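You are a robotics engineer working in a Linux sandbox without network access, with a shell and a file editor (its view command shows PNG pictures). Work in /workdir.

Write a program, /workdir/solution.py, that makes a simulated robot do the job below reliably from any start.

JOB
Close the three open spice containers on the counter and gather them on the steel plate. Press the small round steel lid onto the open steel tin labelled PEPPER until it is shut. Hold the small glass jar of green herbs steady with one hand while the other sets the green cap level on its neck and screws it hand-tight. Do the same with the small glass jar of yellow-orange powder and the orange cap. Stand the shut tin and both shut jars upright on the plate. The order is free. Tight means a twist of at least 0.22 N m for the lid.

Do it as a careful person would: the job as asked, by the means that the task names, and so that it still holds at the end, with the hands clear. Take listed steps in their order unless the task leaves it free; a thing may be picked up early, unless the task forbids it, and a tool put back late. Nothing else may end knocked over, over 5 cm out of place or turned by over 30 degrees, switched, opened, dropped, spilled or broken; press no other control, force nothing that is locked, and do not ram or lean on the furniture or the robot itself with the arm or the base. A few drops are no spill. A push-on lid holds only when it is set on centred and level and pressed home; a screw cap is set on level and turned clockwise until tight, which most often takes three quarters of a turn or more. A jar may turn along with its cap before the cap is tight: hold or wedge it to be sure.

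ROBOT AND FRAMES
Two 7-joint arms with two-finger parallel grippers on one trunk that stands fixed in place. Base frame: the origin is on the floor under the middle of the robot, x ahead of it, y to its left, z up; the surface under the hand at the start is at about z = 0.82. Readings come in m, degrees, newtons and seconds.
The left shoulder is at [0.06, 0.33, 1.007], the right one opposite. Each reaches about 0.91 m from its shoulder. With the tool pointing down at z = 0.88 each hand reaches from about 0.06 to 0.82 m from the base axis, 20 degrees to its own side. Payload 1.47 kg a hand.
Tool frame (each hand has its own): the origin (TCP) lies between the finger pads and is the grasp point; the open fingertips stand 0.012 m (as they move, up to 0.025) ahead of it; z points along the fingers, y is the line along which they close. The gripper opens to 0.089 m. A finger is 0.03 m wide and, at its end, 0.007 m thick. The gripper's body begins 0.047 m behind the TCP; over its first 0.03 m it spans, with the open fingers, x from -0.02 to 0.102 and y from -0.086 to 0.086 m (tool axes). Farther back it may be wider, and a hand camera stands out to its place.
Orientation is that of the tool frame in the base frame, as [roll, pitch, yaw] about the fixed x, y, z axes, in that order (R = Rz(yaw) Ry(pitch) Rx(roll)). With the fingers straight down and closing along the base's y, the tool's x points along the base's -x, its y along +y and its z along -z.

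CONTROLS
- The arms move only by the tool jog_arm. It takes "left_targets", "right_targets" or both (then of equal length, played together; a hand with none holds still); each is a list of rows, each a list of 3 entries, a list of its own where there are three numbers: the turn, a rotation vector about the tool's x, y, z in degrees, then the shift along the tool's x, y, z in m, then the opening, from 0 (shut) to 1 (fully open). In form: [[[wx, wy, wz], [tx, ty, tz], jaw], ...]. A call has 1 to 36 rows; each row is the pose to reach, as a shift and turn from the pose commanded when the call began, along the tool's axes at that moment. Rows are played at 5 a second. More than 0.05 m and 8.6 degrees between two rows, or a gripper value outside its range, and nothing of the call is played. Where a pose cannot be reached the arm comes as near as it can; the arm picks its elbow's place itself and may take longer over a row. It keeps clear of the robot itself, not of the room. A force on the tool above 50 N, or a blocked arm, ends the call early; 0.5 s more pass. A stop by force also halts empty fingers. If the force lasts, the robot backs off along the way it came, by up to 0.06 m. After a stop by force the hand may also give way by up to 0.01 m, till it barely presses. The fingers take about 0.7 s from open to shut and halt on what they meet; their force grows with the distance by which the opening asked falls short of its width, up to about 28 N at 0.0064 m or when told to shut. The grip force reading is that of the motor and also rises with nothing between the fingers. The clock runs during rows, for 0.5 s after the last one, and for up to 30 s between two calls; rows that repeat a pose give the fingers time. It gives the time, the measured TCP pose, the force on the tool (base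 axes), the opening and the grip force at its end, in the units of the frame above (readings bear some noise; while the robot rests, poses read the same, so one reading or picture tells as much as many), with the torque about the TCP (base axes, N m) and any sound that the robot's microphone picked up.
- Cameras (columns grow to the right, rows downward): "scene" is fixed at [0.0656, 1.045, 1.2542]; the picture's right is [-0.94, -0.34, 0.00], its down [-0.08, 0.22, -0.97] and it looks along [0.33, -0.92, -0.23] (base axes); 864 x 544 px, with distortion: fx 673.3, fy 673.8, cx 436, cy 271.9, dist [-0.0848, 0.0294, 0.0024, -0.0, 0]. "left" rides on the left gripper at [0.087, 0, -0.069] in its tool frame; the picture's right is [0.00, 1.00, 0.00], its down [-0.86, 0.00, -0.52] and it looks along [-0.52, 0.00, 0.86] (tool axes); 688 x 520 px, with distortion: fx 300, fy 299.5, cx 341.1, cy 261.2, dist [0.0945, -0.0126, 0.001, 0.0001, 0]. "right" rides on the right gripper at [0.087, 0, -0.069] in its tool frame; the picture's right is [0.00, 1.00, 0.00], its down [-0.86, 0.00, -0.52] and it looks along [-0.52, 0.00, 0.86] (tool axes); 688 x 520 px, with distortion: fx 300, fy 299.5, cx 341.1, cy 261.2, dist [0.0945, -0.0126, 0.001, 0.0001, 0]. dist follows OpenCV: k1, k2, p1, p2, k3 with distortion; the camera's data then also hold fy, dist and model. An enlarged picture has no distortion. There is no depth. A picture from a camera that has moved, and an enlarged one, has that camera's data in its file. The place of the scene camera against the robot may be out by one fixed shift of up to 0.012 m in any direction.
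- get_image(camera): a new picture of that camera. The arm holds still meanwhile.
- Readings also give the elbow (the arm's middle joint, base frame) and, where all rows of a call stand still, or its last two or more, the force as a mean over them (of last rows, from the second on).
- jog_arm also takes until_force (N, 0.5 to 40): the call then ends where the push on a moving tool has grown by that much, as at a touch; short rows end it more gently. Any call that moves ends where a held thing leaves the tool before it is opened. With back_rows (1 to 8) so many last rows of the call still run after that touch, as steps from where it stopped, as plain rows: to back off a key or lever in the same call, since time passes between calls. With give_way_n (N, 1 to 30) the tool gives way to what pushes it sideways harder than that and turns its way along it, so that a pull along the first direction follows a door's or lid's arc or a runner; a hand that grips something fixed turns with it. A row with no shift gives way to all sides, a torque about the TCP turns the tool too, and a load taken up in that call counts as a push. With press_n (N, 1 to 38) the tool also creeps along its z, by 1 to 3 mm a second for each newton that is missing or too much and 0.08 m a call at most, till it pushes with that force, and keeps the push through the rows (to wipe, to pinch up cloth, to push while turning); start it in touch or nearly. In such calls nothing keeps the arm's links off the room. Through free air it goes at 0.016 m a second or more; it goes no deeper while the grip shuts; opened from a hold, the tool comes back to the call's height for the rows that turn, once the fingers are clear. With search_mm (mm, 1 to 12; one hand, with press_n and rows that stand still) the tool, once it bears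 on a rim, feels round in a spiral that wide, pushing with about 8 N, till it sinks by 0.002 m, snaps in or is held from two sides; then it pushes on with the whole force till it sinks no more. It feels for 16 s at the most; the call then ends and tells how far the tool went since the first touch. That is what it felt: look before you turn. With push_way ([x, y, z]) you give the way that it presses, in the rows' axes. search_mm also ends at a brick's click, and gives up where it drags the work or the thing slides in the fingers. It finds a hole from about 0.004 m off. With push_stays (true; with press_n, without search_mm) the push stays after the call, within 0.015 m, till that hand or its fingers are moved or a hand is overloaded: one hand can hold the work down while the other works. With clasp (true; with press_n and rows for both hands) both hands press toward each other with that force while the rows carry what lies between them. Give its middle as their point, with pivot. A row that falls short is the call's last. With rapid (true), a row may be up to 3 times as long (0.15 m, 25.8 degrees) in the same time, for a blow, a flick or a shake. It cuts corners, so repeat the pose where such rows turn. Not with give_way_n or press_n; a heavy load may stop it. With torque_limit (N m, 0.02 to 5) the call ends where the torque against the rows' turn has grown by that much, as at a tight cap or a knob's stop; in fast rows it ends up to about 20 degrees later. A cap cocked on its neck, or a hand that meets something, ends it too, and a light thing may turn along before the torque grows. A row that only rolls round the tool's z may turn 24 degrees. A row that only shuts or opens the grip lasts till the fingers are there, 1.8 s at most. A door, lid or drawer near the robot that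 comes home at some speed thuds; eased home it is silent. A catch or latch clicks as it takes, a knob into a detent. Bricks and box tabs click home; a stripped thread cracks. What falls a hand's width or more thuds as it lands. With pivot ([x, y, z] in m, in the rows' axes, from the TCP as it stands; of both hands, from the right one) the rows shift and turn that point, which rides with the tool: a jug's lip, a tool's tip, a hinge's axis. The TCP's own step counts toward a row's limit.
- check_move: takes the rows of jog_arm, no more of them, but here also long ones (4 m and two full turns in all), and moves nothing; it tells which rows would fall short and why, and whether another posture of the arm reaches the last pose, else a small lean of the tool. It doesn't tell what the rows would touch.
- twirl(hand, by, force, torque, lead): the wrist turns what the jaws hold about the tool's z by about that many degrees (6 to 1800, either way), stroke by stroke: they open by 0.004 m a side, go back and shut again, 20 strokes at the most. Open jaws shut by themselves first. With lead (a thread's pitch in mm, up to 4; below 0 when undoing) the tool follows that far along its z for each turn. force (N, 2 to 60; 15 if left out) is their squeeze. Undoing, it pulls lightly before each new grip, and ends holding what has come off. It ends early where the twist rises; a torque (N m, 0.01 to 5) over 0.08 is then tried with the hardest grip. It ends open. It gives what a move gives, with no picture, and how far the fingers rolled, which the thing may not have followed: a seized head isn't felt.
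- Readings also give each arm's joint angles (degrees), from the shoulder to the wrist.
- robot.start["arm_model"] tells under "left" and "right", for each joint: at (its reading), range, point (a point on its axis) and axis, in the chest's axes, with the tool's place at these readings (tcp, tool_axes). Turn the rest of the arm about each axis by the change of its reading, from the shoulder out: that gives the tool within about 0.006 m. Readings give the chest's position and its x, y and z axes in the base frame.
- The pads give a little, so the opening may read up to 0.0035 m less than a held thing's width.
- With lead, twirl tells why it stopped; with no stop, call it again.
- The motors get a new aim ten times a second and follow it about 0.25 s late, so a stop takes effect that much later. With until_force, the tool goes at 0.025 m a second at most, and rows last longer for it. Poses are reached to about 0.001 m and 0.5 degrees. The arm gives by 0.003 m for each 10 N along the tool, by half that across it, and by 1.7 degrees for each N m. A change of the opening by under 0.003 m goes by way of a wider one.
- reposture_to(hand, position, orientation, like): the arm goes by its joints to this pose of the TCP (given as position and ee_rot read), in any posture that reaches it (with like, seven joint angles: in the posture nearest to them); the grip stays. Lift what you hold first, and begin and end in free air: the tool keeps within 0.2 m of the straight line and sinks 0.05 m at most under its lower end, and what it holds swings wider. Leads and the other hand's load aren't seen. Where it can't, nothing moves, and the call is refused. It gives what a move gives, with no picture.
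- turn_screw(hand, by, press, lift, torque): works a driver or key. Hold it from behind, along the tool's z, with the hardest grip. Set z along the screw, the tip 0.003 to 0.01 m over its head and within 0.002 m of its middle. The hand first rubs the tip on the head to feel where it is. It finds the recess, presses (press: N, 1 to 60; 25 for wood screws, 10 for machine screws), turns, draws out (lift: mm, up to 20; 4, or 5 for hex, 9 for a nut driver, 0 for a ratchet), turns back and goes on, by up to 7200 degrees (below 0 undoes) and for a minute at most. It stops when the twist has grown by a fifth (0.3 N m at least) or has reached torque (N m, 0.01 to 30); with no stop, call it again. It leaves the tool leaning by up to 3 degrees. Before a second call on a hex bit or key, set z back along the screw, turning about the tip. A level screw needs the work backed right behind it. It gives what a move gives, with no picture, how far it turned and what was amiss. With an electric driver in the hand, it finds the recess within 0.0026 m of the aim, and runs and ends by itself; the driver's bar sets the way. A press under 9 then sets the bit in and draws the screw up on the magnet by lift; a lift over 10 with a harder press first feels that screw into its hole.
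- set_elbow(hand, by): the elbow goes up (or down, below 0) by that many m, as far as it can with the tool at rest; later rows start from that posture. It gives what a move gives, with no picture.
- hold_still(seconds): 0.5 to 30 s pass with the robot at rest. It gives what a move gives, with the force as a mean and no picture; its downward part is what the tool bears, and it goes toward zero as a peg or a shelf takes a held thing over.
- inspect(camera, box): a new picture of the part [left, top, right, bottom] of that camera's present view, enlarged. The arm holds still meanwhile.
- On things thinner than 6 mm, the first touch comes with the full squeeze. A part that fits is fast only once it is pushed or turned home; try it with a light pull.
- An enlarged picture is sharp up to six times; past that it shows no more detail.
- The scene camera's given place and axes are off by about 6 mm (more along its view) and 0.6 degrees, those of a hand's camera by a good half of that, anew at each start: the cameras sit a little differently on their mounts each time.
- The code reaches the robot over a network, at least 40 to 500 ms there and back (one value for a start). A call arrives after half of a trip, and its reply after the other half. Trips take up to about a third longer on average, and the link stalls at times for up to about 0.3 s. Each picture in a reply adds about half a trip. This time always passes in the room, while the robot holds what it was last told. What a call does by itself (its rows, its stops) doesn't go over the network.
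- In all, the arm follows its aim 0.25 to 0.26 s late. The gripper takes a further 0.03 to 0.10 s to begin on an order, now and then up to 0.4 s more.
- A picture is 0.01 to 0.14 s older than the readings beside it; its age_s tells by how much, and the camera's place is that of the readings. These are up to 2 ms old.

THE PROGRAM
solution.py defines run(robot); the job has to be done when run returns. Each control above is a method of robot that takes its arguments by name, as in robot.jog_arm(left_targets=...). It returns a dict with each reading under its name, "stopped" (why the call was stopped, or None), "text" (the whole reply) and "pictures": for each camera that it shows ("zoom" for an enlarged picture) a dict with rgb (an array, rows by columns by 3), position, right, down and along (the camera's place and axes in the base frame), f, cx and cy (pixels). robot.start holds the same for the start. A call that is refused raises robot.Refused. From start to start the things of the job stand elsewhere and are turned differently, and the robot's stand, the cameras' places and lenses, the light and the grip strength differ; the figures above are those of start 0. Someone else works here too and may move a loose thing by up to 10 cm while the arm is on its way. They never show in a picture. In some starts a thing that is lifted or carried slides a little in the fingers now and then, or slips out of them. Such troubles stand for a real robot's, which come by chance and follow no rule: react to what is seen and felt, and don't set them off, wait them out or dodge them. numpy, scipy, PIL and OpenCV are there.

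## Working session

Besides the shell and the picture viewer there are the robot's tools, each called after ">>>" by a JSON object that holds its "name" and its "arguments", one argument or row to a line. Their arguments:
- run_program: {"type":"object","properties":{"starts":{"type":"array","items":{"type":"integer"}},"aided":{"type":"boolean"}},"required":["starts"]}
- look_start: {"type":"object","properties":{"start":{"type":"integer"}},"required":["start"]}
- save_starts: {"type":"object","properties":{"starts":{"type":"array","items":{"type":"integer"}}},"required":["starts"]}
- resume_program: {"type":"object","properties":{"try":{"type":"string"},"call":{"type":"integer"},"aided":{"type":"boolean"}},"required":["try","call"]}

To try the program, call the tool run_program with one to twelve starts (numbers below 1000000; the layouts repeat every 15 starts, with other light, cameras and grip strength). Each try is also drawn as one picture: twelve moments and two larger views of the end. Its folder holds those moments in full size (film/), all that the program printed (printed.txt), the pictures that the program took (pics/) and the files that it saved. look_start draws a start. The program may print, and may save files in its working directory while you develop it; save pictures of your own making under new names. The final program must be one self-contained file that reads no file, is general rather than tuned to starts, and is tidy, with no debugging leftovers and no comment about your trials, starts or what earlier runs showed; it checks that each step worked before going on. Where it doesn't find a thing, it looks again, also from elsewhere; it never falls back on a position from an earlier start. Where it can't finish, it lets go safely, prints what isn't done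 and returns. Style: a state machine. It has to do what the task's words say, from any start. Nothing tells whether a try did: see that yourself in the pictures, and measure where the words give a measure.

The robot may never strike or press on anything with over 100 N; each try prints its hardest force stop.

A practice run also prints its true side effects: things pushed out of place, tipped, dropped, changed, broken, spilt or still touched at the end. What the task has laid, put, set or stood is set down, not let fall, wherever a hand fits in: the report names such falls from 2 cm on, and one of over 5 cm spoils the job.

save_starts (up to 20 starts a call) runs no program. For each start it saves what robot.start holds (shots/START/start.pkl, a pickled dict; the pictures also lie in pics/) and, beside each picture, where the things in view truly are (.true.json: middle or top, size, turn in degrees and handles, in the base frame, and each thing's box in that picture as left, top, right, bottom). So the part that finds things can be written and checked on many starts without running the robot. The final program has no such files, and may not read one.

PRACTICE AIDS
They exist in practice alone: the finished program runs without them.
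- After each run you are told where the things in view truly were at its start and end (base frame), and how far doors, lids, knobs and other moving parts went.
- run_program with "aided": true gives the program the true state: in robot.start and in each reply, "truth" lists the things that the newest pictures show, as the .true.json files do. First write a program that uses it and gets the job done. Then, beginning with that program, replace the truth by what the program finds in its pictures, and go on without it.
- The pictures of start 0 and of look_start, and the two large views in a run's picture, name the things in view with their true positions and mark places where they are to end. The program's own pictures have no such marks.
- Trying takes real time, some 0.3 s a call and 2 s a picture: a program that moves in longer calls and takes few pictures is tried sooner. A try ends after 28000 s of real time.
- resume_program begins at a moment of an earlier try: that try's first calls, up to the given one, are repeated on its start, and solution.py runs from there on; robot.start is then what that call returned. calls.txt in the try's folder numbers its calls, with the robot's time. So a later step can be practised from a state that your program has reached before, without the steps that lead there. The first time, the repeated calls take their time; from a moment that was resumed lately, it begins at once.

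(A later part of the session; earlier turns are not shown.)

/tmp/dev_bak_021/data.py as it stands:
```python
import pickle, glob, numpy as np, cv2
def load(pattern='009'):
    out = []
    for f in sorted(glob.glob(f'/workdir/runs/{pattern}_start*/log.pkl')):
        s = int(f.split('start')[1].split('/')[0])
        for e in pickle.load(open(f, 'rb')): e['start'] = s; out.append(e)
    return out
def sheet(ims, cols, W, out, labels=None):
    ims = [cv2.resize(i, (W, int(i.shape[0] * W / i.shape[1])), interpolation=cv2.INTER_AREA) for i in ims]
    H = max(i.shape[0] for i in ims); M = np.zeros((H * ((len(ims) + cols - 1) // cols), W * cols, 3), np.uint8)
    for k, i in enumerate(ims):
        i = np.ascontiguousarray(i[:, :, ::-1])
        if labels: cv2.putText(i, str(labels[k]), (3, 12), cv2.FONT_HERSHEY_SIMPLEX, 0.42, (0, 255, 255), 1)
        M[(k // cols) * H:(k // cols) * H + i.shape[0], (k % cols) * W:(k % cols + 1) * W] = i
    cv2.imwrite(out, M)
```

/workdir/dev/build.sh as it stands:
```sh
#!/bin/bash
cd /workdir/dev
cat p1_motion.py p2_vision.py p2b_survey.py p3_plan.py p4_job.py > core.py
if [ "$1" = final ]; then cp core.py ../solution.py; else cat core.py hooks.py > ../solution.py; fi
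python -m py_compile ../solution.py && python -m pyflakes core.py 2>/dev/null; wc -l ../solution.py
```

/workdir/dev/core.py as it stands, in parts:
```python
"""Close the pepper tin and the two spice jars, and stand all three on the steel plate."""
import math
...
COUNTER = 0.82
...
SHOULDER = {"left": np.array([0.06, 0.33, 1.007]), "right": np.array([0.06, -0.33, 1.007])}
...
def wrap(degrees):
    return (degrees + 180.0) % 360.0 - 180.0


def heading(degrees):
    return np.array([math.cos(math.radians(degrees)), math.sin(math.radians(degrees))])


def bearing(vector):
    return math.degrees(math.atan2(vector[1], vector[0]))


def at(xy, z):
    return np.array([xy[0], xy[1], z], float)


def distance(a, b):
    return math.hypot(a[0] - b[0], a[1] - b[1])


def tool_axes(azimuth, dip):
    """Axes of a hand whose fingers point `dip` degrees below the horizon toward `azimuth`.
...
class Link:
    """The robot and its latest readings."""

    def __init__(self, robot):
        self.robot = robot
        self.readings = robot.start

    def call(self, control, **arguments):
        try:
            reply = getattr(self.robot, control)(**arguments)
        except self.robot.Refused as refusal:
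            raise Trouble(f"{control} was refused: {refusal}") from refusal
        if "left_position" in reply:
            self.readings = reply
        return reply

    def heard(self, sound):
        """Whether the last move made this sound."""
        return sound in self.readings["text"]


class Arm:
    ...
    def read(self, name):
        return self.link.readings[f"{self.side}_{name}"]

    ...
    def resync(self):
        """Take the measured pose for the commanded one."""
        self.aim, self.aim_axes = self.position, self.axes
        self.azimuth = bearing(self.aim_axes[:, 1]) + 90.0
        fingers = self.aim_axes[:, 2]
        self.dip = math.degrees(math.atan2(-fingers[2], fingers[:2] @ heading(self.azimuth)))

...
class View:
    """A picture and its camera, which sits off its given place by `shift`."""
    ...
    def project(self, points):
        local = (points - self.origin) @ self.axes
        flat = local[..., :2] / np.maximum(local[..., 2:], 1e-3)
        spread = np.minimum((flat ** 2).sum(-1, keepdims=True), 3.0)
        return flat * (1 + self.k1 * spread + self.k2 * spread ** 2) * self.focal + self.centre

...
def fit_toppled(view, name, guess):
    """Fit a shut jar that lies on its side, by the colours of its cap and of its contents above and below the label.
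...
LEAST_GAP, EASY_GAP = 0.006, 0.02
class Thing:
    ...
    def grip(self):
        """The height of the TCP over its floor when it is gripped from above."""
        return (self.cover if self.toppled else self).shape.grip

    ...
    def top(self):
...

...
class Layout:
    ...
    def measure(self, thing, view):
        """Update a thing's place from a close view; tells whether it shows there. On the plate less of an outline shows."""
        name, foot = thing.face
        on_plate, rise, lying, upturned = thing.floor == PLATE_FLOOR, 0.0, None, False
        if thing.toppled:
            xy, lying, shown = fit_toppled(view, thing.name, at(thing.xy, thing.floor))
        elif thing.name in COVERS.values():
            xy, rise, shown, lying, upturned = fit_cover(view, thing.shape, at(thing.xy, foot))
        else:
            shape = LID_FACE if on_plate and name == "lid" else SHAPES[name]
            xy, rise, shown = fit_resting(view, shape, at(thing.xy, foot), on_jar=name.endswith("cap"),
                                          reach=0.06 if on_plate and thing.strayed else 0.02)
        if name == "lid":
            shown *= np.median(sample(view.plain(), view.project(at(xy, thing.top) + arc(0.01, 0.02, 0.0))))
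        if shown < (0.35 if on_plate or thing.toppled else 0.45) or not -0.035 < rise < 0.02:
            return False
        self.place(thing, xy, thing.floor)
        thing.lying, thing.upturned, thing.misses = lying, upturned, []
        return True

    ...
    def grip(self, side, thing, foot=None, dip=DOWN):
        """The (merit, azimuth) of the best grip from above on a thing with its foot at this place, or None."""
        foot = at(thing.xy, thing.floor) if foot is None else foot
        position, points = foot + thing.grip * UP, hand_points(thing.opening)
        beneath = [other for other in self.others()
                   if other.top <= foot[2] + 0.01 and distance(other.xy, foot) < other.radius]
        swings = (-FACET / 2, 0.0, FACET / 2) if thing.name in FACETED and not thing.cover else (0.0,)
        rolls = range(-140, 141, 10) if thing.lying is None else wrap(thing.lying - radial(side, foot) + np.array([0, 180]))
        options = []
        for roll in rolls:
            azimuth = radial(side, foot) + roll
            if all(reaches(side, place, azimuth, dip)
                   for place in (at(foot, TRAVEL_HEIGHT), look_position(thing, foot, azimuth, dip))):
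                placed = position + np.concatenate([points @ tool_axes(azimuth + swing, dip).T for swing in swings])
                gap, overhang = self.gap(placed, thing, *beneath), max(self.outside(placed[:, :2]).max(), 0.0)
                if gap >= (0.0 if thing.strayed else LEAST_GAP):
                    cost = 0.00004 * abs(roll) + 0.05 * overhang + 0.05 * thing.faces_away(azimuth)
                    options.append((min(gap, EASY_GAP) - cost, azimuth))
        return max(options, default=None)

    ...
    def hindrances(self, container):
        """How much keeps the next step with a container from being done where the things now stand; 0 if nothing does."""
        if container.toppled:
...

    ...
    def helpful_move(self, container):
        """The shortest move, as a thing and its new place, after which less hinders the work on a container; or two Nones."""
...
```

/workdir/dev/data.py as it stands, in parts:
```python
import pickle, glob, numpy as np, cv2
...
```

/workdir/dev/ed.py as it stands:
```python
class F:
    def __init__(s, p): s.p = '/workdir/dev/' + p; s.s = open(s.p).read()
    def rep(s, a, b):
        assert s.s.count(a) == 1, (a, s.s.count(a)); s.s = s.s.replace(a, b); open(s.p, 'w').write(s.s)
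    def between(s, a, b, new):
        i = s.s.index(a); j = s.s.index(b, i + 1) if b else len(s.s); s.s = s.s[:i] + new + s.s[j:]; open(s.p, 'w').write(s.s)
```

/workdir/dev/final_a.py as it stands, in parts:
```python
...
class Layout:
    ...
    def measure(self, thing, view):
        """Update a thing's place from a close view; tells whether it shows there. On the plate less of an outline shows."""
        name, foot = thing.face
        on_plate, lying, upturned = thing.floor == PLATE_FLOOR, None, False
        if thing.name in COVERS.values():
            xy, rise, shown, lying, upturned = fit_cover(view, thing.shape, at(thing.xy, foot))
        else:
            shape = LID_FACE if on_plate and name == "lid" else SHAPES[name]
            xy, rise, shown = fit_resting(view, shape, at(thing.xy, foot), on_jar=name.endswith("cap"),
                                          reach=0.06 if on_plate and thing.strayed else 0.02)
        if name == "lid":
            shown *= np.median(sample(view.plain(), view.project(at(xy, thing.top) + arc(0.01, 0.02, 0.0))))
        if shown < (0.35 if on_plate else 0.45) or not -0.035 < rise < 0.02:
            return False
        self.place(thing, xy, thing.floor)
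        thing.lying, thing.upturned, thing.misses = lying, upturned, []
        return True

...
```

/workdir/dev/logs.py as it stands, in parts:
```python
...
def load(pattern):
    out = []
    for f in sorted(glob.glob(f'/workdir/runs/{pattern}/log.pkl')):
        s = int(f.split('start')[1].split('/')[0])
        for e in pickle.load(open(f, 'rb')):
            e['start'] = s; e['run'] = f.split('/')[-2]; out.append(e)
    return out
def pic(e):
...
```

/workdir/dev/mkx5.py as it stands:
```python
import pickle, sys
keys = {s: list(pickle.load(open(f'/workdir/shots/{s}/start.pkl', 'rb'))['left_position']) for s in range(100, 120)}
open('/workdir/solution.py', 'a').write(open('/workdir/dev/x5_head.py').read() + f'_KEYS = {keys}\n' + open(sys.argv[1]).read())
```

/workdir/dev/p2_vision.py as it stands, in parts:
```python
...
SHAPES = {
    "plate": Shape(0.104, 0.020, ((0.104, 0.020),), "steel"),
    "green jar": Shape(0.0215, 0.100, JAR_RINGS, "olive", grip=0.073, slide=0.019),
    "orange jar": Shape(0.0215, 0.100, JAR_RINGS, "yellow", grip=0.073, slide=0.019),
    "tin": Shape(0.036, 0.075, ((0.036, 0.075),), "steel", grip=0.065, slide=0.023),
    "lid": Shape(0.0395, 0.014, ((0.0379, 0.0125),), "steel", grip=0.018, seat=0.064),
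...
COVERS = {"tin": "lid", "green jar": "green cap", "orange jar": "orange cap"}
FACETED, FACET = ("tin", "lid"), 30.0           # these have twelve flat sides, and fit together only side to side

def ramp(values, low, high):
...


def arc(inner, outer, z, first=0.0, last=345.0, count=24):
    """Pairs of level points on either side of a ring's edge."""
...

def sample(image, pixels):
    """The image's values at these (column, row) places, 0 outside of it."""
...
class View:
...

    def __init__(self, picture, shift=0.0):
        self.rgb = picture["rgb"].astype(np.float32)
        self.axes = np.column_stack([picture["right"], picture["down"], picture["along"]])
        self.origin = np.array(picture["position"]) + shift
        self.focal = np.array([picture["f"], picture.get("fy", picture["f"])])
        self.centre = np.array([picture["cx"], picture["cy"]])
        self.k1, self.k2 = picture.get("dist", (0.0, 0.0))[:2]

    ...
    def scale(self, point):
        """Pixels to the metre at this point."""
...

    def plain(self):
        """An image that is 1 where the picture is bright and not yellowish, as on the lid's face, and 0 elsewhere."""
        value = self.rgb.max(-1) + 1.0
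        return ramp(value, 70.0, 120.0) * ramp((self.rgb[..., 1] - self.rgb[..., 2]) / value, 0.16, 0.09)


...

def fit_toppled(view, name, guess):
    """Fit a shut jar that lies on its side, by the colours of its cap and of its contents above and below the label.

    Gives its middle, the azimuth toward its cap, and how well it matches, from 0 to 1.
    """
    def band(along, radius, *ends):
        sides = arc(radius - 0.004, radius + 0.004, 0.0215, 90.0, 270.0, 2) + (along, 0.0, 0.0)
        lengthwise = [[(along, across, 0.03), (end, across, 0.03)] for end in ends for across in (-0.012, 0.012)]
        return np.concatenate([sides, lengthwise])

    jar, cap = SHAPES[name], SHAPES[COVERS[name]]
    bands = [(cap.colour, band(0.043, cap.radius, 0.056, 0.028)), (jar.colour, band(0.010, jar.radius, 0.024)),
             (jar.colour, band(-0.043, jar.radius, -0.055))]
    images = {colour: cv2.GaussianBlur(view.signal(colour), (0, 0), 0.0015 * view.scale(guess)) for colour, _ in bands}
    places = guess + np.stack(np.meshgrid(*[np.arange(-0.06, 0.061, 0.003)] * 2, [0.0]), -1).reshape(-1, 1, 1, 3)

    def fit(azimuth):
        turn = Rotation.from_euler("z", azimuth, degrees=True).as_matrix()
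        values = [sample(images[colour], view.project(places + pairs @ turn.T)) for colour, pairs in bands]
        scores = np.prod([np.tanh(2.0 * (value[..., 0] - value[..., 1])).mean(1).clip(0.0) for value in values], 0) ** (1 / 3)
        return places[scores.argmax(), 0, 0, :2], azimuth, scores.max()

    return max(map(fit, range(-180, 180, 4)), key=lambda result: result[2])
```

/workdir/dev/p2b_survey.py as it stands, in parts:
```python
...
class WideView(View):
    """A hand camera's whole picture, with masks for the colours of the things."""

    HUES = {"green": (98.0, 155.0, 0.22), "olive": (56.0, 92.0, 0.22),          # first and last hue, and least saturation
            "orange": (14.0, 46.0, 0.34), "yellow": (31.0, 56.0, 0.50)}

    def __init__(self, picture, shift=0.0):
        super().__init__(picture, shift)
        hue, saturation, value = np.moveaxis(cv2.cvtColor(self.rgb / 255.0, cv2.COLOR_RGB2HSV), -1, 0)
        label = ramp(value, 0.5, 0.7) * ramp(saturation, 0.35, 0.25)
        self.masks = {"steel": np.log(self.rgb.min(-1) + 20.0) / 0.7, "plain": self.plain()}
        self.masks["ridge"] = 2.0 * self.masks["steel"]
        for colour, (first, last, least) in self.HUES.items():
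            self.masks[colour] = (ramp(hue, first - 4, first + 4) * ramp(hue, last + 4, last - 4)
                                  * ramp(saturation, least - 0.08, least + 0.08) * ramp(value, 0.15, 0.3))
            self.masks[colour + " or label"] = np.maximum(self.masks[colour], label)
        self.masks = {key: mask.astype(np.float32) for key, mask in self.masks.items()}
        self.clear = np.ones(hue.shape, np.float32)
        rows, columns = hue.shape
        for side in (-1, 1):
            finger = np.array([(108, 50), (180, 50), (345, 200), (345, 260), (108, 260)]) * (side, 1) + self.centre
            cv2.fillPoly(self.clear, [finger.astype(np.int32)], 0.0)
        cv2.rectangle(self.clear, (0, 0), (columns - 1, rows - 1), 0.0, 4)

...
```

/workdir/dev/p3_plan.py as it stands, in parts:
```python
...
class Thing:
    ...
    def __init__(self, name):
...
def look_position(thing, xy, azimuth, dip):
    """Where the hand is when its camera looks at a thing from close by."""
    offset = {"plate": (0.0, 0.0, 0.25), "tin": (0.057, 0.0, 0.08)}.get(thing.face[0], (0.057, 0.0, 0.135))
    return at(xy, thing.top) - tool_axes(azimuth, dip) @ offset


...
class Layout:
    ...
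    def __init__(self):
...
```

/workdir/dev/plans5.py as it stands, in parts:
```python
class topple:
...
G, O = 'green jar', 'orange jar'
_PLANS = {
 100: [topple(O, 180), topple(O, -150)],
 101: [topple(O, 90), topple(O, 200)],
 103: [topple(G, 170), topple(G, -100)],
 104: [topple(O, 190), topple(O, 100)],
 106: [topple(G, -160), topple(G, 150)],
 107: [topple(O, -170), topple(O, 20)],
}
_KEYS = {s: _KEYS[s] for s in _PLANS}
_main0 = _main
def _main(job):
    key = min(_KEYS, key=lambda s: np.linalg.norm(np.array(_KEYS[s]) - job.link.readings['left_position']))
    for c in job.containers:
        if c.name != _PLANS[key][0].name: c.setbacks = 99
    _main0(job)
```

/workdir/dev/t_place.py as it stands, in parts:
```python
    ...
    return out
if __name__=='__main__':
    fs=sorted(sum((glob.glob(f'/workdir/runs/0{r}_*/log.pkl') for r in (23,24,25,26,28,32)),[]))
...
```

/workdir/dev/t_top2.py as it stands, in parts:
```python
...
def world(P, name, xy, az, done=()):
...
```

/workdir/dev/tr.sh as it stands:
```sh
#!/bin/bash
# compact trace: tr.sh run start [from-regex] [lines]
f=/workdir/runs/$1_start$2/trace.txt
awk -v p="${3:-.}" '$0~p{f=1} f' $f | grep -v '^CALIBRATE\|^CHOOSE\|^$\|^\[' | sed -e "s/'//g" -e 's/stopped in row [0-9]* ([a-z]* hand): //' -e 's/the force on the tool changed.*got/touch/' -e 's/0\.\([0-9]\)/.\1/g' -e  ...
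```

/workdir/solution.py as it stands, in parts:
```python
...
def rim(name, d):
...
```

```bash
cd /workdir/dev; for s in 103 106; do echo == $s; ./tr.sh 035 $s 'TOPPLE' 34 150; done; echo == 101; ./tr.sh 035 101 'FIND_TOPPLED' 6 170
```

```text
== 103
  ** TOPPLE g jar toward 170 az 350 dip 52.0 call 120
     call 124 l [.3319, .106, .8876] F [.5, .6, .8] w .0427 touch 
     call 125 l [.3318, .106, .8875] F [-.6, .7, .0] w .0706  [heard: thud, thud]
  TROUBLE injected topple call 129 {left: ([.3762, .0979, .9624], .0002), right: ([.3599, -.4999, 1.1502], .0886)}
RECOVER call 129 t 201.8 g jar
SURVEY call 136 t 21.1 g jar
   identify {plate: [.635, .273], g jar: [.376, .098], o jar: [.35, -.186], tin: [.58, .084], lid: [.45, .32], o cap: [.528, -.119]} False
   identify {plate: [.635, .273], g jar: [.376, .098], o jar: [.35, -.186], tin: [.58, .084], lid: [.45, .32], o cap: [.527, -.119]} False
   identify {plate: [.635, .273], g jar: [.376, .098], o jar: [.351, -.186], tin: [.58, .084], lid: [.45, .32], o cap: [.528, -.119]} False
   identify {plate: [.635, .273], g jar: [.376, .098], o jar: [.349, -.187], tin: [.58, .084], lid: [.449, .321], o cap: [.528, -.119]} False
GATHER call 160 t 245.6 g jar
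   measure call 164 l plate/plate xy [.637  .2738] moved 2.0 rise 1.2 shown 1.00  ERR [-1.  -.2] z .83 tilt 0 yaw 1.0
   measure call 169 l g jar/g cap xy [.3699 .1127] moved 15.6 rise .4 shown .00 REJECTED  ERR [   2.9 -117.3] z .022 tilt 90 yaw 175.0
  TROUBLE the g jar is not where it was seen call 169 {left: ([.33, .1305, 1.0592], .0609), right: ([.36, -.5001, 1.1504], .0886)}
RECOVER call 169 t 267.1 g jar
SURVEY call 175 t 273.4 g jar
   identify {plate: [.637, .272], g jar: [.376, .098, LOST], o jar: [.349, -.185], tin: [.58, .084], lid: [.45, .32], o cap: [.528, -.119]} False
   identify {plate: [.636, .273], g jar: [.376, .098, LOST], o jar: [.35, -.185], tin: [.58, .084], lid: [.45, .32], o cap: [.527, -.119]} False
   identify {plate: [.637, .273], g jar: [.376, .098, LOST], o jar: [.351, -.186], tin: [.58, .084], lid: [.45, .32], o cap: [.528, -.119]} False
   identify {plate: [.636, .273], g jar: [.376, .098, LOST], o jar: [.35, -.187], tin: [.58, .084], lid: [.449, .32], o cap: [.528, -.119]} False
  TROUBLE cannot see the g jar call 199 {left: ([.3602, .15, 1.2199], .0886), right: ([.3596, -.15, 1.2201], .0886)}
RECOVER call 199 t 312.7 g jar
SURVEY call 207 t 335.6 g jar
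   identify {plate: [.635, .272], g jar: [.376, .098, LOST], o jar: [.35, -.186], tin: [.58, .084], lid: [.45, .318], o cap: [.528, -.121]} False
   identify {plate: [.635, .273], g jar: [.376, .098, LOST], o jar: [.35, -.187], tin: [.58, .084], lid: [.45, .319], o cap: [.527, -.12]} False
   identify {plate: [.635, .273], g jar: [.376, .098, LOST], o jar: [.352, -.185], tin: [.58, .084], lid: [.45, .319], o cap: [.528, -.121]} False
   identify {plate: [.635, .273], g jar: [.376, .098, LOST], o jar: [.35, -.187], tin: [.58, .084], lid: [.449, .32], o cap: [.528, -.12]} False
  TROUBLE cannot see the g jar call 231 {left: ([.3599, .1501, 1.2198], .0886), right: ([.3602, -.1501, 1.2197], .0886)}
RECOVER call 231 t 376.2 g jar
SURVEY call 239 t 394.9 g jar
   identify {plate: [.636, .272], g jar: [.376, .098, LOST], o jar: [.349, -.186], tin: [.58, .084], lid: [.45, .32], o cap: [.529, -.12]} False
   identify {plate: [.636, .273], g jar: [.376, .098, LOST], o jar: [.35, -.186], tin: [.58, .084], lid: [.45, .32], o cap: [.528, -.12]} False
   identify {plate: [.636, .273], g jar: [.376, .098, LOST], o jar: [.351, -.186], tin: [.579, .084], lid: [.45, .32], o cap: [.528, -.12]} False
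   identify {plate: [.635, .273], g jar: [.376, .098, LOST], o jar: [.35, -.187], tin: [.58, .084], lid: [.449, .321], o cap: [.528, -.12]} False
== 106
  ** TOPPLE g jar toward -160 az 20 dip 52.0 call 153
     call 157 l [.3338, -.1736, .8868] F [-.5, .6, -.5] w .0426 touch 
  TROUBLE injected topple call 162 {left: ([.3754, -.1587, .9623], .0), right: ([.3603, -.4999, 1.1502], .0885)}
RECOVER call 162 t 252.7 g jar
SURVEY call 169 t 263.0 g jar
   identify {plate: [.589, .137], g jar: [.376, -.159], o jar: [.414, -.269], tin: [.359, .133], lid: [.401, .318], o cap: [.482, -.121]} False
   identify {plate: [.59, .138], g jar: [.376, -.159], o jar: [.418, -.275], tin: [.359, .133], lid: [.401, .319], o cap: [.481, -.121]} False
   identify {plate: [.59, .138], g jar: [.376, -.159], o jar: [.419, -.273], tin: [.359, .133], lid: [.401, .319], o cap: [.481, -.121]} False
   identify {plate: [.59, .138], g jar: [.376, -.159], o jar: [.416, -.27], tin: [.359, .133], lid: [.4, .318], o cap: [.481, -.121]} False
GATHER call 193 t 302.7 g jar
   measure call 199 l plate/plate xy [.5888 .1399] moved 2.0 rise 1.2 shown 1.00  ERR [-1.2 -.1] z .83 tilt 0 yaw -9.0
   measure call 204 l g jar/g cap xy [ .3567 -.174 ] moved 24.5 rise -17.0 shown .21 REJECTED  ERR [38.7  3. ] z .842 tilt 90 yaw 111.0
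  TROUBLE the g jar is not where it was seen call 204 {left: ([.3459, -.1094, 1.0593], .0605), right: ([.3598, -.4998, 1.1501], .0885)}
RECOVER call 204 t 329.6 g jar
SURVEY call 210 t 336.5 g jar
   identify {plate: [.589, .137], g jar: [.376, -.159, LOST], o jar: [.415, -.267], tin: [.36, .132], lid: [.401, .32], o cap: [.481, -.121]} False
   identify {plate: [.589, .138], g jar: [.376, -.159, LOST], o jar: [.414, -.272], tin: [.359, .133], lid: [.401, .32], o cap: [.481, -.121]} False
   identify {plate: [.59, .138], g jar: [.276, -.192, TOPPLED], o jar: [.417, -.268], tin: [.359, .133], lid: [.401, .32], o cap: [.481, -.121]} True
FIND_TOPPLED call 228 t 363.1 g jar
   measure call 234 r g jar/g cap xy [ .2705 -.195 ] moved 6.7 rise .0 shown .25 REJECTED [20, True] ERR [-47.5 -18. ] z .842 tilt 90 yaw 111.0
  TROUBLE the g jar is not where it was seen call 234 {left: ([.3604, .4998, 1.1505], .0887), right: ([.2276, -.2226, .9976], .0885)}
RECOVER call 234 t 381.6 g jar
SURVEY call 241 t 39.1 g jar
   identify {plate: [.589, .137], g jar: [.276, -.192, LOST, TOPPLED], o jar: [.415, -.27], tin: [.36, .132], lid: [.401, .32], o cap: [.48, -.12]} Fa
   identify {plate: [.589, .138], g jar: [.276, -.192, LOST, TOPPLED], o jar: [.414, -.272], tin: [.359, .133], lid: [.401, .32], o cap: [.48, -.121]}
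   identify {plate: [.589, .138], g jar: [.276, -.192, LOST, TOPPLED], o jar: [.417, -.272], tin: [.359, .133], lid: [.401, .32], o cap: [.48, -.121]}
   identify {plate: [.589, .138], g jar: [.276, -.192, LOST, TOPPLED], o jar: [.416, -.27], tin: [.358, .133], lid: [.4, .318], o cap: [.48, -.121]} F
  TROUBLE cannot see the g jar call 265 {left: ([.3598, .1497, 1.2197], .0887), right: ([.3599, -.1498, 1.2206], .0885)}
RECOVER call 265 t 432.3 g jar
SURVEY call 273 t 453.1 g jar
   identify {plate: [.59, .137], g jar: [.276, -.192, LOST, TOPPLED], o jar: [.415, -.272], tin: [.359, .132], lid: [.401, .32], o cap: [.481, -.122]}
   identify {plate: [.59, .138], g jar: [.276, -.192, LOST, TOPPLED], o jar: [.418, -.276], tin: [.359, .133], lid: [.401, .32], o cap: [.481, -.122]}
   identify {plate: [.59, .138], g jar: [.276, -.192, LOST, TOPPLED], o jar: [.419, -.274], tin: [.359, .133], lid: [.401, .32], o cap: [.483, -.121]}
   identify {plate: [.59, .138], g jar: [.276, -.192, LOST, TOPPLED], o jar: [.418, -.275], tin: [.359, .133], lid: [.401, .318], o cap: [.481, -.121]
== 101
FIND_TOPPLED call 225 t 428.4 o jar
   measure call 231 l o jar/o cap xy [.4267 .2044] moved 53.2 rise .0 shown .63 [104, True] ERR [ 1.7 -.6] z .842 tilt 90 yaw 14.0
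   measure call 233 l o jar/o cap xy [.4267 .2074] moved 3.0 rise .0 shown .70 [104, True] ERR [1.7 2.4] z .842 tilt 90 yaw 14.0
MAKE_ROOM call 233 t 443.4 o jar
  TROUBLE there is no room to work on the o jar call 233 {left: ([.3701, .2171, .9976], .0888), right: ([.3597, -.5001, 1.1502], .0888)}
RECOVER call 233 t 443.4 o jar
```

```bash
cd /workdir/dev; export PYTHONPATH=$PYTHONPATH:/workdir/dev; cat logs.py; cat > t_top3.py <<'EOF'
from core import *
from logs import *
import glob, os, pickle, sys, time
def collect():
    D = []
    for p in sorted(glob.glob('/workdir/runs/03[4-9]_start*') + glob.glob('/workdir/runs/04*_start*')):
        b = os.path.basename(p)
        if not os.path.exists(p + '/log.pkl'): continue
        last = None
        for e in load(b):
            if e['key'] != 'zoom' or not e.get('measured') or not e.get('truth'): continue
            name, face, before = e['measured'][0]
            T = [t for t in e['truth'] if t['name'] == 'spice jar' and t['tilt'] > 80 and t['centre'][2] > .8]
            if not name.endswith('jar') or not T: continue
            axes = Rotation.from_euler('xyz', e['readings'][e['side'] + '_ee_rot'], degrees=True).as_matrix()
            if abs(e['readings'][e['side'] + '_position'][2] - .998) > .005: continue
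            c = np.array(T[0]['centre'][:2]); caps = [t for t in e['truth'] if t['name'] == 'lid' and abs(distance(t['centre'], c) - .044) < .006]
            if not caps: continue
            key = (b, tuple(c), tuple(np.round(before, 2)))
            if key == last: continue
            last = key
            D.append(dict(id=f"{b[:3]}/{b[-3:]}/{e['n']}", name=name, before=before, c=c, az=bearing(np.array(caps[0]['centre'][:2]) - c), e={'pic': e['pic']}, shift=axes @ e['mount']))
    pickle.dump(D, open('/tmp/top.pkl', 'wb')); return D
D = collect() if not os.path.exists('/tmp/top.pkl') else pickle.load(open('/tmp/top.pkl', 'rb'))
if __name__ == '__main__':
    tiles = []
    for d in D:
        v = View(pic(d['e']), d['shift']); t0 = time.time(); xy, az, s = fit_toppled(v, d['name'], at(d['before'], COUNTER))
        h = heading(d['az']); err = (xy - d['c']) * 1000
        bad = abs(err @ h) > 5 or abs(err @ (-h[1], h[0])) > 3 or abs(wrap(az - d['az'])) > 6
        print(d['id'], d['name'][0], f"off {distance(d['before'], d['c']) * 1000:.0f} along {err @ h:.0f} across {err @ (-h[1], h[0]):.1f} ang {wrap(az - d['az']):.0f} s {s:.2f} {time.time() - t0:.1f}s", 'BAD' * bad)
        im = np.ascontiguousarray(pic(d['e'])['rgb']).copy()
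        p = v.project(np.array([at(xy + k * heading(az), COUNTER + .0215) for k in (-.05, .054)])).astype(int)
        cv2.arrowedLine(im, tuple(p[0].tolist()), tuple(p[1].tolist()), (255, 0, 255), 2); cv2.putText(im, d['id'], (5, 25), 0, .9, (255, 0, 0), 2)
        if bad or len(sys.argv) > 1: tiles.append(cv2.resize(im, (400, 303)))
    tiles = tiles[:12]
    while len(tiles) % 4: tiles.append(np.zeros((303, 400, 3), np.uint8))
    if tiles: cv2.imwrite('/tmp/x.png', np.vstack([np.hstack(tiles[k:k + 4]) for k in range(0, len(tiles), 4)])[..., ::-1])
EOF
rm -f /tmp/top.pkl; python t_top3.py | awk '{printf "%s | ", $0; if (NR%2==0) print ""}'
```

```text
import pickle, glob, json, os, numpy as np, cv2
from data import sheet
def load(pattern):
    out = []
    for f in sorted(glob.glob(f'/workdir/runs/{pattern}/log.pkl')):
        s = int(f.split('start')[1].split('/')[0])
        for e in pickle.load(open(f, 'rb')):
            e['start'] = s; e['run'] = f.split('/')[-2]; out.append(e)
    return out
def pic(e):
    p = dict(e['pic']); p['rgb'] = cv2.imdecode(p['rgb'], 1); return p
034/100/209 g off 42 along 0 across 2.0 ang -3 s 0.73 0.8s  | 034/100/211 g off 2 along -3 across -1.0 ang -3 s 0.79 0.5s  | 
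034/101/221 o off 52 along -1 across 0.3 ang -2 s 0.56 0.5s  | 034/101/223 o off 1 along 2 across -0.5 ang -2 s 0.69 0.5s  | 
034/101/240 o off 51 along -2 across -0.7 ang -2 s 0.60 0.5s  | 034/101/242 o off 2 along 1 across -1.5 ang -2 s 0.74 0.5s  | 
034/101/259 o off 50 along 0 across -0.7 ang -2 s 0.52 0.5s  | 034/101/263 o off 1 along 1 across 2.2 ang -2 s 0.73 0.5s  | 
034/101/303 o off 50 along 0 across -0.6 ang -2 s 0.52 0.5s  | 034/101/305 o off 1 along 1 across 2.2 ang -2 s 0.76 0.5s  | 
034/101/322 o off 51 along 0 across -0.1 ang -2 s 0.49 0.4s  | 034/101/324 o off 0 along 1 across 2.8 ang -2 s 0.75 0.5s  | 
034/101/341 o off 50 along 0 across -0.6 ang -2 s 0.46 0.5s  | 034/101/343 o off 1 along 1 across 2.2 ang -2 s 0.74 0.5s  | 
034/101/360 o off 51 along 0 across -0.1 ang -2 s 0.47 0.5s  | 034/101/362 o off 0 along 1 across 2.8 ang -2 s 0.75 0.5s  | 
034/101/379 o off 51 along -2 across 0.0 ang -6 s 0.47 0.5s  | 034/101/381 o off 2 along 2 across 2.1 ang -2 s 0.76 0.5s  | 
034/103/216 o off 47 along -4 across -0.5 ang 1 s 0.51 0.5s  | 034/103/218 o off 4 along -1 across -0.0 ang 1 s 0.77 0.6s  | Traceback (most recent call last):
  File "/workdir/dev/t_top3.py", line 31, in <module>
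    print(d['id'], d['name'][0], f"off {distance(d['before'], d['c']) * 1000:.0f} along {err @ h:.0f} across {err @ (-h[1], h[0]):.1f} ang {wrap(az - d['az']):.0f} s {s:.2f} {time.time() - t0:.1f}s", 'BAD' * bad)
                                                                                                                                                                                                        ~~~~~~^~~~~
TypeError: can't multiply sequence by non-int of type 'numpy.bool'
```

```bash
cd /workdir/dev; export PYTHONPATH=$PYTHONPATH:/workdir/dev; sed -i "s/'BAD' \* bad/'BAD' * bool(bad)/" t_top3.py; python t_top3.py > /tmp/o.txt; wc -l /tmp/o.txt; grep BAD /tmp/o.txt
```

```text
81 /tmp/o.txt
034/103/330 o off 47 along 7 across 7.4 ang -21 s 0.46 0.4s BAD
034/104/267 o off 43 along 5 across -13.2 ang 24 s 0.56 0.4s BAD
035/100/286 o off 52 along 34 across -0.8 ang -35 s 0.48 0.4s BAD
035/100/288 o off 34 along 7 across -0.3 ang -3 s 0.72 0.4s BAD
035/100/310 o off 1 along 5 across 8.7 ang -22 s 0.54 0.5s BAD
035/100/332 o off 48 along 9 across 4.6 ang -10 s 0.55 0.6s BAD
035/100/334 o off 10 along 3 across 6.3 ang -10 s 0.62 0.7s BAD
035/100/337 o off 7 along 9 across 4.6 ang -14 s 0.55 0.6s BAD
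035/101/349 o off 51 along 0 across -3.3 ang -0 s 0.52 0.6s BAD
035/104/241 o off 42 along 56 across -3.9 ang 173 s 0.48 0.5s BAD
035/104/243 o off 57 along 54 across -2.5 ang 173 s 0.48 0.5s BAD
035/104/273 o off 45 along 52 across -3.1 ang 179 s 0.50 0.5s BAD
035/104/276 o off 52 along 56 across -1.7 ang 179 s 0.54 0.4s BAD
035/104/299 o off 3 along 1 across -3.7 ang 0 s 0.76 0.5s BAD
035/106/234 g off 44 along 51 across -0.5 ang 179 s 0.25 0.6s BAD
```

View /tmp/x.png

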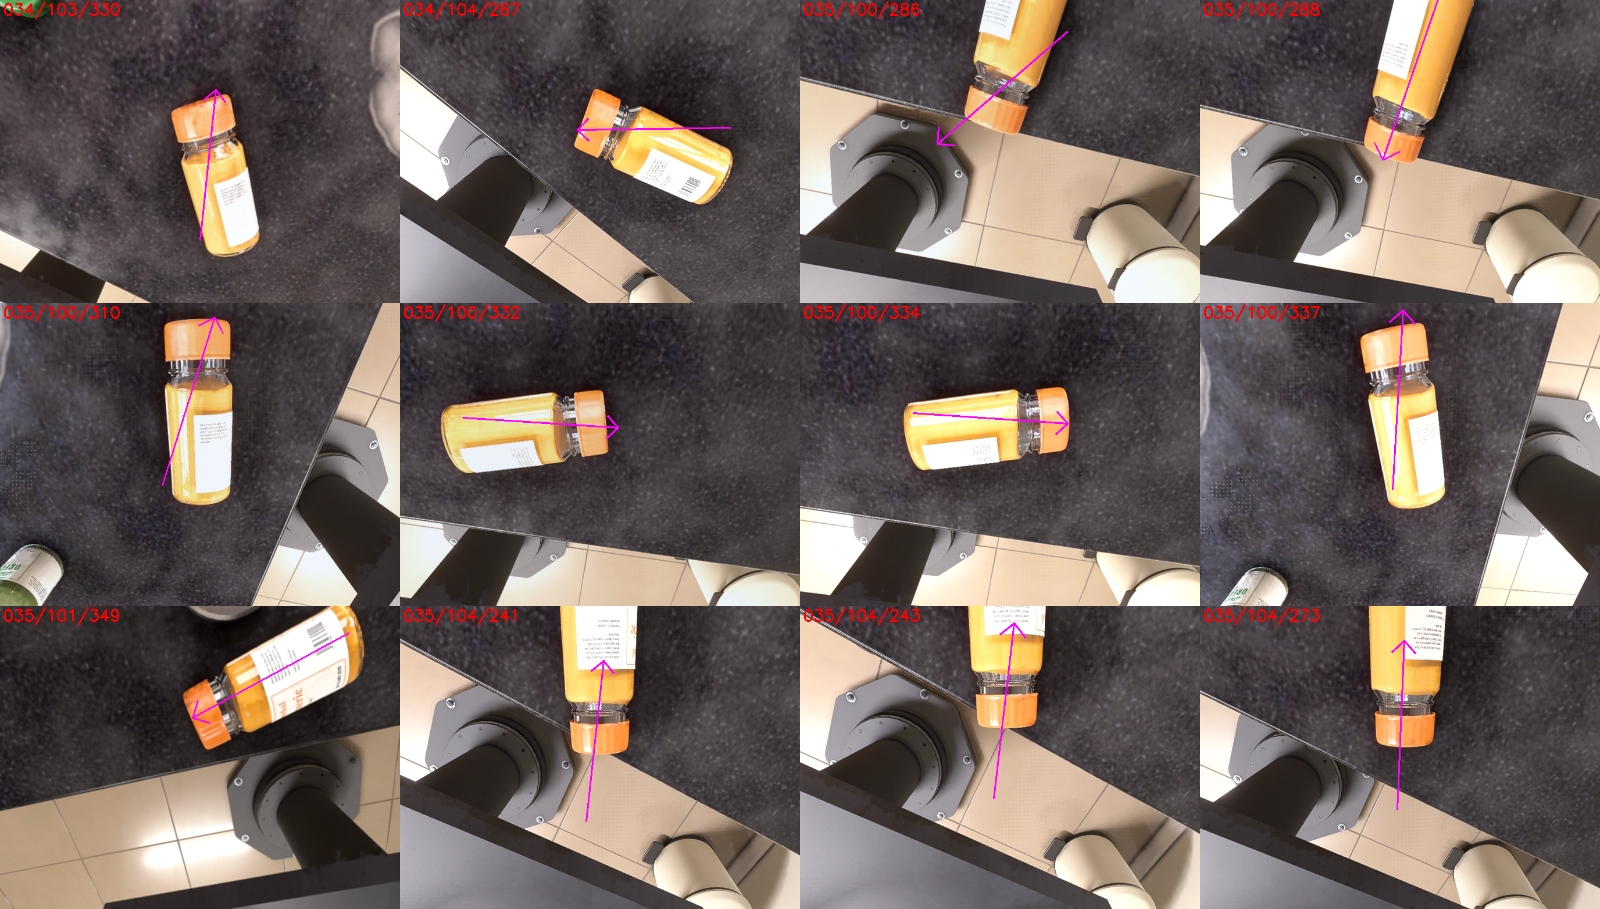

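```bash
cd /workdir/dev; export PYTHONPATH=$PYTHONPATH:/workdir/dev; cat > /tmp/e.py <<'EOF'
import sys; sys.path.insert(0, '/workdir/dev')
from ed import F
f = F('p2_vision.py')
f.rep('''FACETED, FACET =''', '''HUES = {"green": (98.0, 155.0, 0.22), "olive": (56.0, 92.0, 0.22),              # first and last hue, and least saturation
        "orange": (14.0, 46.0, 0.34), "yellow": (31.0, 56.0, 0.50)}
FACETED, FACET =''')
f.rep('''    def plain(self):
''', '''    def tinted(self, colour, or_label=False):
        """An image that is 1 where the picture has this colour, or else is white as a label, and 0 elsewhere."""
        hue, saturation, value = np.moveaxis(cv2.cvtColor(self.rgb / 255.0, cv2.COLOR_RGB2HSV), -1, 0)
        first, last, least = HUES[colour]
        tint = (ramp(hue, first - 4, first + 4) * ramp(hue, last + 4, last - 4)
                * ramp(saturation, least - 0.08, least + 0.08) * ramp(value, 0.15, 0.3))
        return np.maximum(tint, ramp(value, 0.5, 0.7) * ramp(saturation, 0.35, 0.25)) if or_label else tint

    def plain(self):
''')
f.between('def fit_toppled(', None, '''def fit_toppled(view, name, guess):
    """Fit a shut jar that lies on its side, by the outlines of its cap and of its contents and label.

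    Gives its middle, the azimuth toward its cap, and how well it matches, from 0 to 1.
    """
    def part(mask, radius, first, last):
        sides = [arc(radius - 0.003, radius + 0.003, 0.0215, 90.0, 270.0, 2) + (along, 0.0, 0.0)
                 for along in np.linspace(first + 0.004, last - 0.004, 5)]
        ends = [[(end - step, across, 0.0215), (end + step, across, 0.0215)]
                for end, step in ((first, -0.005), (last, 0.005)) for across in (-0.009, 0.009)]
        return cv2.GaussianBlur(mask, (0, 0), 0.0015 * view.scale(guess)), np.concatenate([*sides, ends])

    def fit(places, azimuth):
        turn = Rotation.from_euler("z", azimuth, degrees=True).as_matrix()
        values = [sample(image, view.project(places[:, None, None] + pairs @ turn.T)) for image, pairs in parts]
        scores = np.sqrt(np.prod([(value[..., 0] - value[..., 1]).mean(1).clip(0.0) for value in values], 0))
        return scores.max(), azimuth, places[scores.argmax()]

    jar, cap = SHAPES[name], SHAPES[COVERS[name]]
    parts = [part(view.tinted(cap.colour), cap.radius, 0.034, 0.052),
             part(view.tinted(jar.colour, or_label=True), jar.radius, -0.051, 0.018)]
    middle, azimuth = guess, 0.0
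    for reach, step, turns in ((0.06, 0.003, range(-180, 180, 5)), (0.004, 0.001, range(-5, 6))):
        places = middle + np.stack(np.meshgrid(*[np.arange(-reach, reach + step / 2, step)] * 2, [0.0]), -1).reshape(-1, 3)
        score, azimuth, middle = max(fit(places, azimuth + turn) for turn in turns)
    return middle[:2], azimuth, score
''')
f = F('p2b_survey.py')
f.between('''    HUES = {"green"''', '''        self.masks = {key: mask''', '''    def __init__(self, picture, shift=0.0):
        super().__init__(picture, shift)
        self.masks = {"steel": np.log(self.rgb.min(-1) + 20.0) / 0.7, "plain": self.plain()}
        self.masks["ridge"] = 2.0 * self.masks["steel"]
        for colour in HUES:
            self.masks[colour], self.masks[colour + " or label"] = self.tinted(colour), self.tinted(colour, or_label=True)
''')
f.rep('''        self.clear = np.ones(hue.shape, np.float32)
        rows, columns = hue.shape
''', '''        rows, columns, _ = self.rgb.shape
        self.clear = np.ones((rows, columns), np.float32)
''')
f = F('p3_plan.py')
f.rep('''    return at(xy, thing.top) - tool_axes(azimuth, dip) @ offset
''', '''    return at(xy, thing.top) - tool_axes(azimuth, dip) @ ((0.02, 0.0, 0.16) if thing.toppled else offset)
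''')
EOF
python /tmp/e.py; ./build.sh final;  python t_top3.py > /tmp/o.txt; wc -l /tmp/o.txt; grep BAD /tmp/o.txt; awk '{print $2, ($4>20?"far":"near"), $12}' /tmp/o.txt | sort | awk '{k=$1" "$2; a[k]=a[k]" "$3} END {for (k in a) print k, a[k]}'; tail -3 /tmp/o.txt
```

```text
1574 ../solution.py
81 /tmp/o.txt
034/101/223 o off 1 along 6 across 1.3 ang -2 s 0.83 0.8s BAD
034/101/242 o off 2 along 7 across 1.0 ang -1 s 0.84 0.8s BAD
034/101/263 o off 1 along 6 across 0.9 ang -1 s 0.84 0.6s BAD
034/101/305 o off 1 along 6 across 0.9 ang -1 s 0.84 0.6s BAD
034/101/324 o off 0 along 6 across 0.5 ang -1 s 0.84 0.6s BAD
034/101/343 o off 1 along 7 across 0.6 ang -1 s 0.84 0.7s BAD
034/101/362 o off 0 along 6 across 0.5 ang -1 s 0.85 0.6s BAD
034/101/381 o off 2 along 6 across 0.8 ang -1 s 0.85 0.6s BAD
034/103/330 o off 47 along 5 across 0.4 ang -1 s 0.63 0.6s BAD
034/104/191 o off 41 along 6 across 0.1 ang -0 s 0.78 0.6s BAD
034/104/210 o off 41 along 7 across -0.2 ang -0 s 0.76 0.6s BAD
034/104/229 o off 41 along 6 across 0.3 ang -0 s 0.79 0.6s BAD
034/104/307 o off 41 along 6 across 0.1 ang -0 s 0.80 0.6s BAD
034/104/328 o off 41 along 6 across 0.1 ang -0 s 0.81 0.7s BAD
035/100/188 o off 43 along 5 across 0.2 ang -0 s 0.84 0.9s BAD
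035/100/190 o off 1 along 7 across 0.3 ang -0 s 0.81 0.7s BAD
035/100/288 o off 34 along 6 across -0.4 ang 0 s 0.67 0.7s BAD
035/101/233 o off 2 along 7 across 0.7 ang -1 s 0.85 0.7s BAD
035/101/252 o off 2 along 6 across 0.2 ang -1 s 0.85 0.7s BAD
035/101/273 o off 1 along 6 across 0.5 ang -1 s 0.84 0.8s BAD
035/101/294 o off 2 along 7 across 0.7 ang -1 s 0.84 0.7s BAD
035/101/313 o off 2 along 6 across 0.4 ang -1 s 0.84 0.6s BAD
035/101/332 o off 2 along 7 across 0.7 ang -1 s 0.85 0.7s BAD
035/101/351 o off 3 along 7 across 1.0 ang -1 s 0.83 0.7s BAD
035/101/370 o off 1 along 7 across 0.3 ang -0 s 0.84 0.7s BAD
035/101/389 o off 1 along 6 across 0.4 ang -1 s 0.84 0.7s BAD
035/104/297 o off 34 along 5 across 0.1 ang -1 s 0.73 0.6s BAD
035/104/402 o off 3 along 7 across 1.1 ang -1 s 0.82 0.7s BAD
g far  0.62 0.85 0.91
g near  0.90 0.90
o near  0.62 0.64 0.67 0.73 0.74 0.76 0.76 0.76 0.80 0.81 0.82 0.82 0.83 0.83 0.83 0.83 0.84 0.84 0.84 0.84 0.84 0.84 0.84 0.84 0.84 0.84 0.85 0.85 0.85 0.85 0.85 0.85 0.85 0.85 0.86 0.86 0.86 0.87
o far  0.43 0.49 0.55 0.60 0.63 0.65 0.67 0.70 0.71 0.73 0.76 0.77 0.78 0.79 0.80 0.81 0.81 0.81 0.81 0.81 0.84 0.87 0.87 0.87 0.87 0.87 0.87 0.87 0.87 0.87 0.87 0.87 0.87 0.87 0.87 0.87 0.88 0.88
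035/104/400 o off 43 along 3 across 0.9 ang -1 s 0.81 0.7s 
035/104/402 o off 3 along 7 across 1.1 ang -1 s 0.82 0.7s BAD
035/106/234 g off 44 along 1 across -0.5 ang -0 s 0.62 0.7s 
```

```bash
cd /workdir/dev; export PYTHONPATH=$PYTHONPATH:/workdir/dev; python - <<'EOF'
from ed import F
f = F('p3_plan.py'); f.rep("0.35 if on_plate or thing.toppled else 0.45", "0.35 if on_plate else 0.45")
EOF
./build.sh final; cat > /tmp/q.py <<'EOF'
import sys; sys.path.insert(0, '/workdir/dev'); import os; os.chdir('/workdir/dev')
exec(open('t_top2.py').read().split("if len(sys.argv) == 1:")[0])
P = {'plate': [.689, .041], 'green jar': [.412, .064], 'orange jar': [.514, -.391], 'tin': [.474, -.129], 'lid': [.499, .221], 'green cap': [.549, -.02], 'orange cap': [.58, -.22]}
W, j = world(P, 'orange jar', (.4267, .2044), 104)
print(W.hindrances(j), [W.grip(s, W['lid']) for s in SHOULDER], W.helpful_move(j))
W['lid'].xy = None; print(W.hindrances(j), [W.grip(s, j) for s in SHOULDER])
EOF
python /tmp/q.py; cat > /tmp/q2.py <<'EOF'
from core import *
from logs import *
out = []
for run in ('033_start100', '033_start102', '033_start105', '033_start117', '035_start104', '035_start106'):
    for e in load(run):
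        if e['key'] != 'zoom' or not e.get('measured') or e['mount'] is None: continue
        name, face, before = e['measured'][0]
        if any(t['name'] == 'spice jar' and t['tilt'] > 30 for t in e['truth']): continue
        axes = Rotation.from_euler('xyz', e['readings'][e['side'] + '_ee_rot'], degrees=True).as_matrix()
        v = View(pic(e), axes @ e['mount'])
        for jar in ('green jar', 'orange jar'):
            if name == jar and face[0].endswith('cap'): out.append((round(fit_toppled(v, jar, at(before, COUNTER))[2], 2), jar, 'own'))
            elif name == 'plate' and jar in e['known'] and e['known'][jar][1] > COUNTER: out.append((round(fit_toppled(v, jar, at(e['known'][jar][0], COUNTER))[2], 2), jar, 'plate'))
print(sorted(out, reverse=True))
EOF
python /tmp/q2.py
```

```text
1574 ../solution.py
1 [None, None] (None, None)
0 [(np.float64(0.01028652376815381), np.float64(103.99999999999997)), (np.float64(0.013264505253580335), np.float64(104.0))]
[(np.float32(0.42), 'orange jar', 'own'), (np.float32(0.4), 'green jar', 'plate'), (np.float32(0.38), 'green jar', 'plate'), (np.float32(0.37), 'green jar', 'plate'), (np.float32(0.37), 'green jar', 'plate'), (np.float32(0.37), 'green jar', 'plate'), (np.float32(0.37), 'green jar', 'plate'), (np.float32(0.37), 'green jar', 'plate'), (np.float32(0.36), 'orange jar', 'plate'), (np.float32(0.36), 'green jar', 'plate'), (np.float32(0.35), 'orange jar', 'plate'), (np.float32(0.33), 'green jar', 'plate'), (np.float32(0.32), 'orange jar', 'plate'), (np.float32(0.32), 'orange jar', 'plate'), (np.float32(0.32), 'orange jar', 'plate'), (np.float32(0.32), 'green jar', 'plate'), (np.float32(0.27), 'green jar', 'own'), (np.float32(0.27), 'green jar', 'own'), (np.float32(0.27), 'green jar', 'own'), (np.float32(0.26), 'orange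 jar', 'own'), (np.float32(0.26), 'green jar', 'own'), (np.float32(0.25), 'orange jar', 'own'), (np.float32(0.25), 'orange jar', 'own'), (np.float32(0.22), 'orange jar', 'own'), (np.float32(0.22), 'orange jar', 'own'), (np.float32(0.22), 'green jar', 'own'), (np.float32(0.21), 'orange jar', 'own'), (np.float32(0.19), 'orange jar', 'own'), (np.float32(0.19), 'orange jar', 'own')]
```

```bash
cd /workdir/dev; export PYTHONPATH=$PYTHONPATH:/workdir/dev; python - <<'EOF'
from ed import F
f = F('p3_plan.py')
f.rep('''        options = []
        for roll in rolls:
''', '''        least_gap, options = -LEAST_GAP if thing.toppled else 0.0 if thing.strayed else LEAST_GAP, []
        for roll in rolls:
''')
f.rep("if gap >= (0.0 if thing.strayed else LEAST_GAP):", "if gap >= least_gap:")
s = open('plans5.py').read()
i, j = s.index("_PLANS = {"), s.index("_KEYS = {s:")
s = s[:i] + '''_PLANS = {
 100: [topple(O, 180), topple(O, -150)],
 101: [topple(O, 90), topple(O, -60)],
 105: [topple(G, -120), topple(G, 130)],
 108: [topple(G, 100), topple(G, -100)],
 104: [rim(G, .125), rim(O, .135)],
 106: [rim(G, .13), rim(O, .125)],
 107: [rim(G, .135), rim(O, .14)],
 109: [rim(G, .12), rim(O, .115)],
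}
''' + s[j:]
s = s.replace("if c.name != _PLANS[key][0].name:", "if isinstance(_PLANS[key][0], topple) and c.name != _PLANS[key][0].name:")
open('plans5.py', 'w').write(s)
EOF
python t_top2.py 40; ./build.sh; python mkx5.py plans5.py; python -m py_compile ../solution.py; awk 'length>126' core.py
```

```text
('green jar', 'grip', 'place', 'None', False) 244
('green jar', 'grip', 'place', 'None', True) 17
('green jar', 'grip', 'place', 'green jar', False) 5
('green jar', 'nogrip', 'none', 'None', False) 19
('orange jar', 'grip', 'place', 'None', False) 238
('orange jar', 'grip', 'place', 'None', True) 27
('orange jar', 'grip', 'place', 'orange jar', False) 1
('orange jar', 'nogrip', 'none', 'None', False) 8
time 1.6403400897979736
1670 ../solution.py
```

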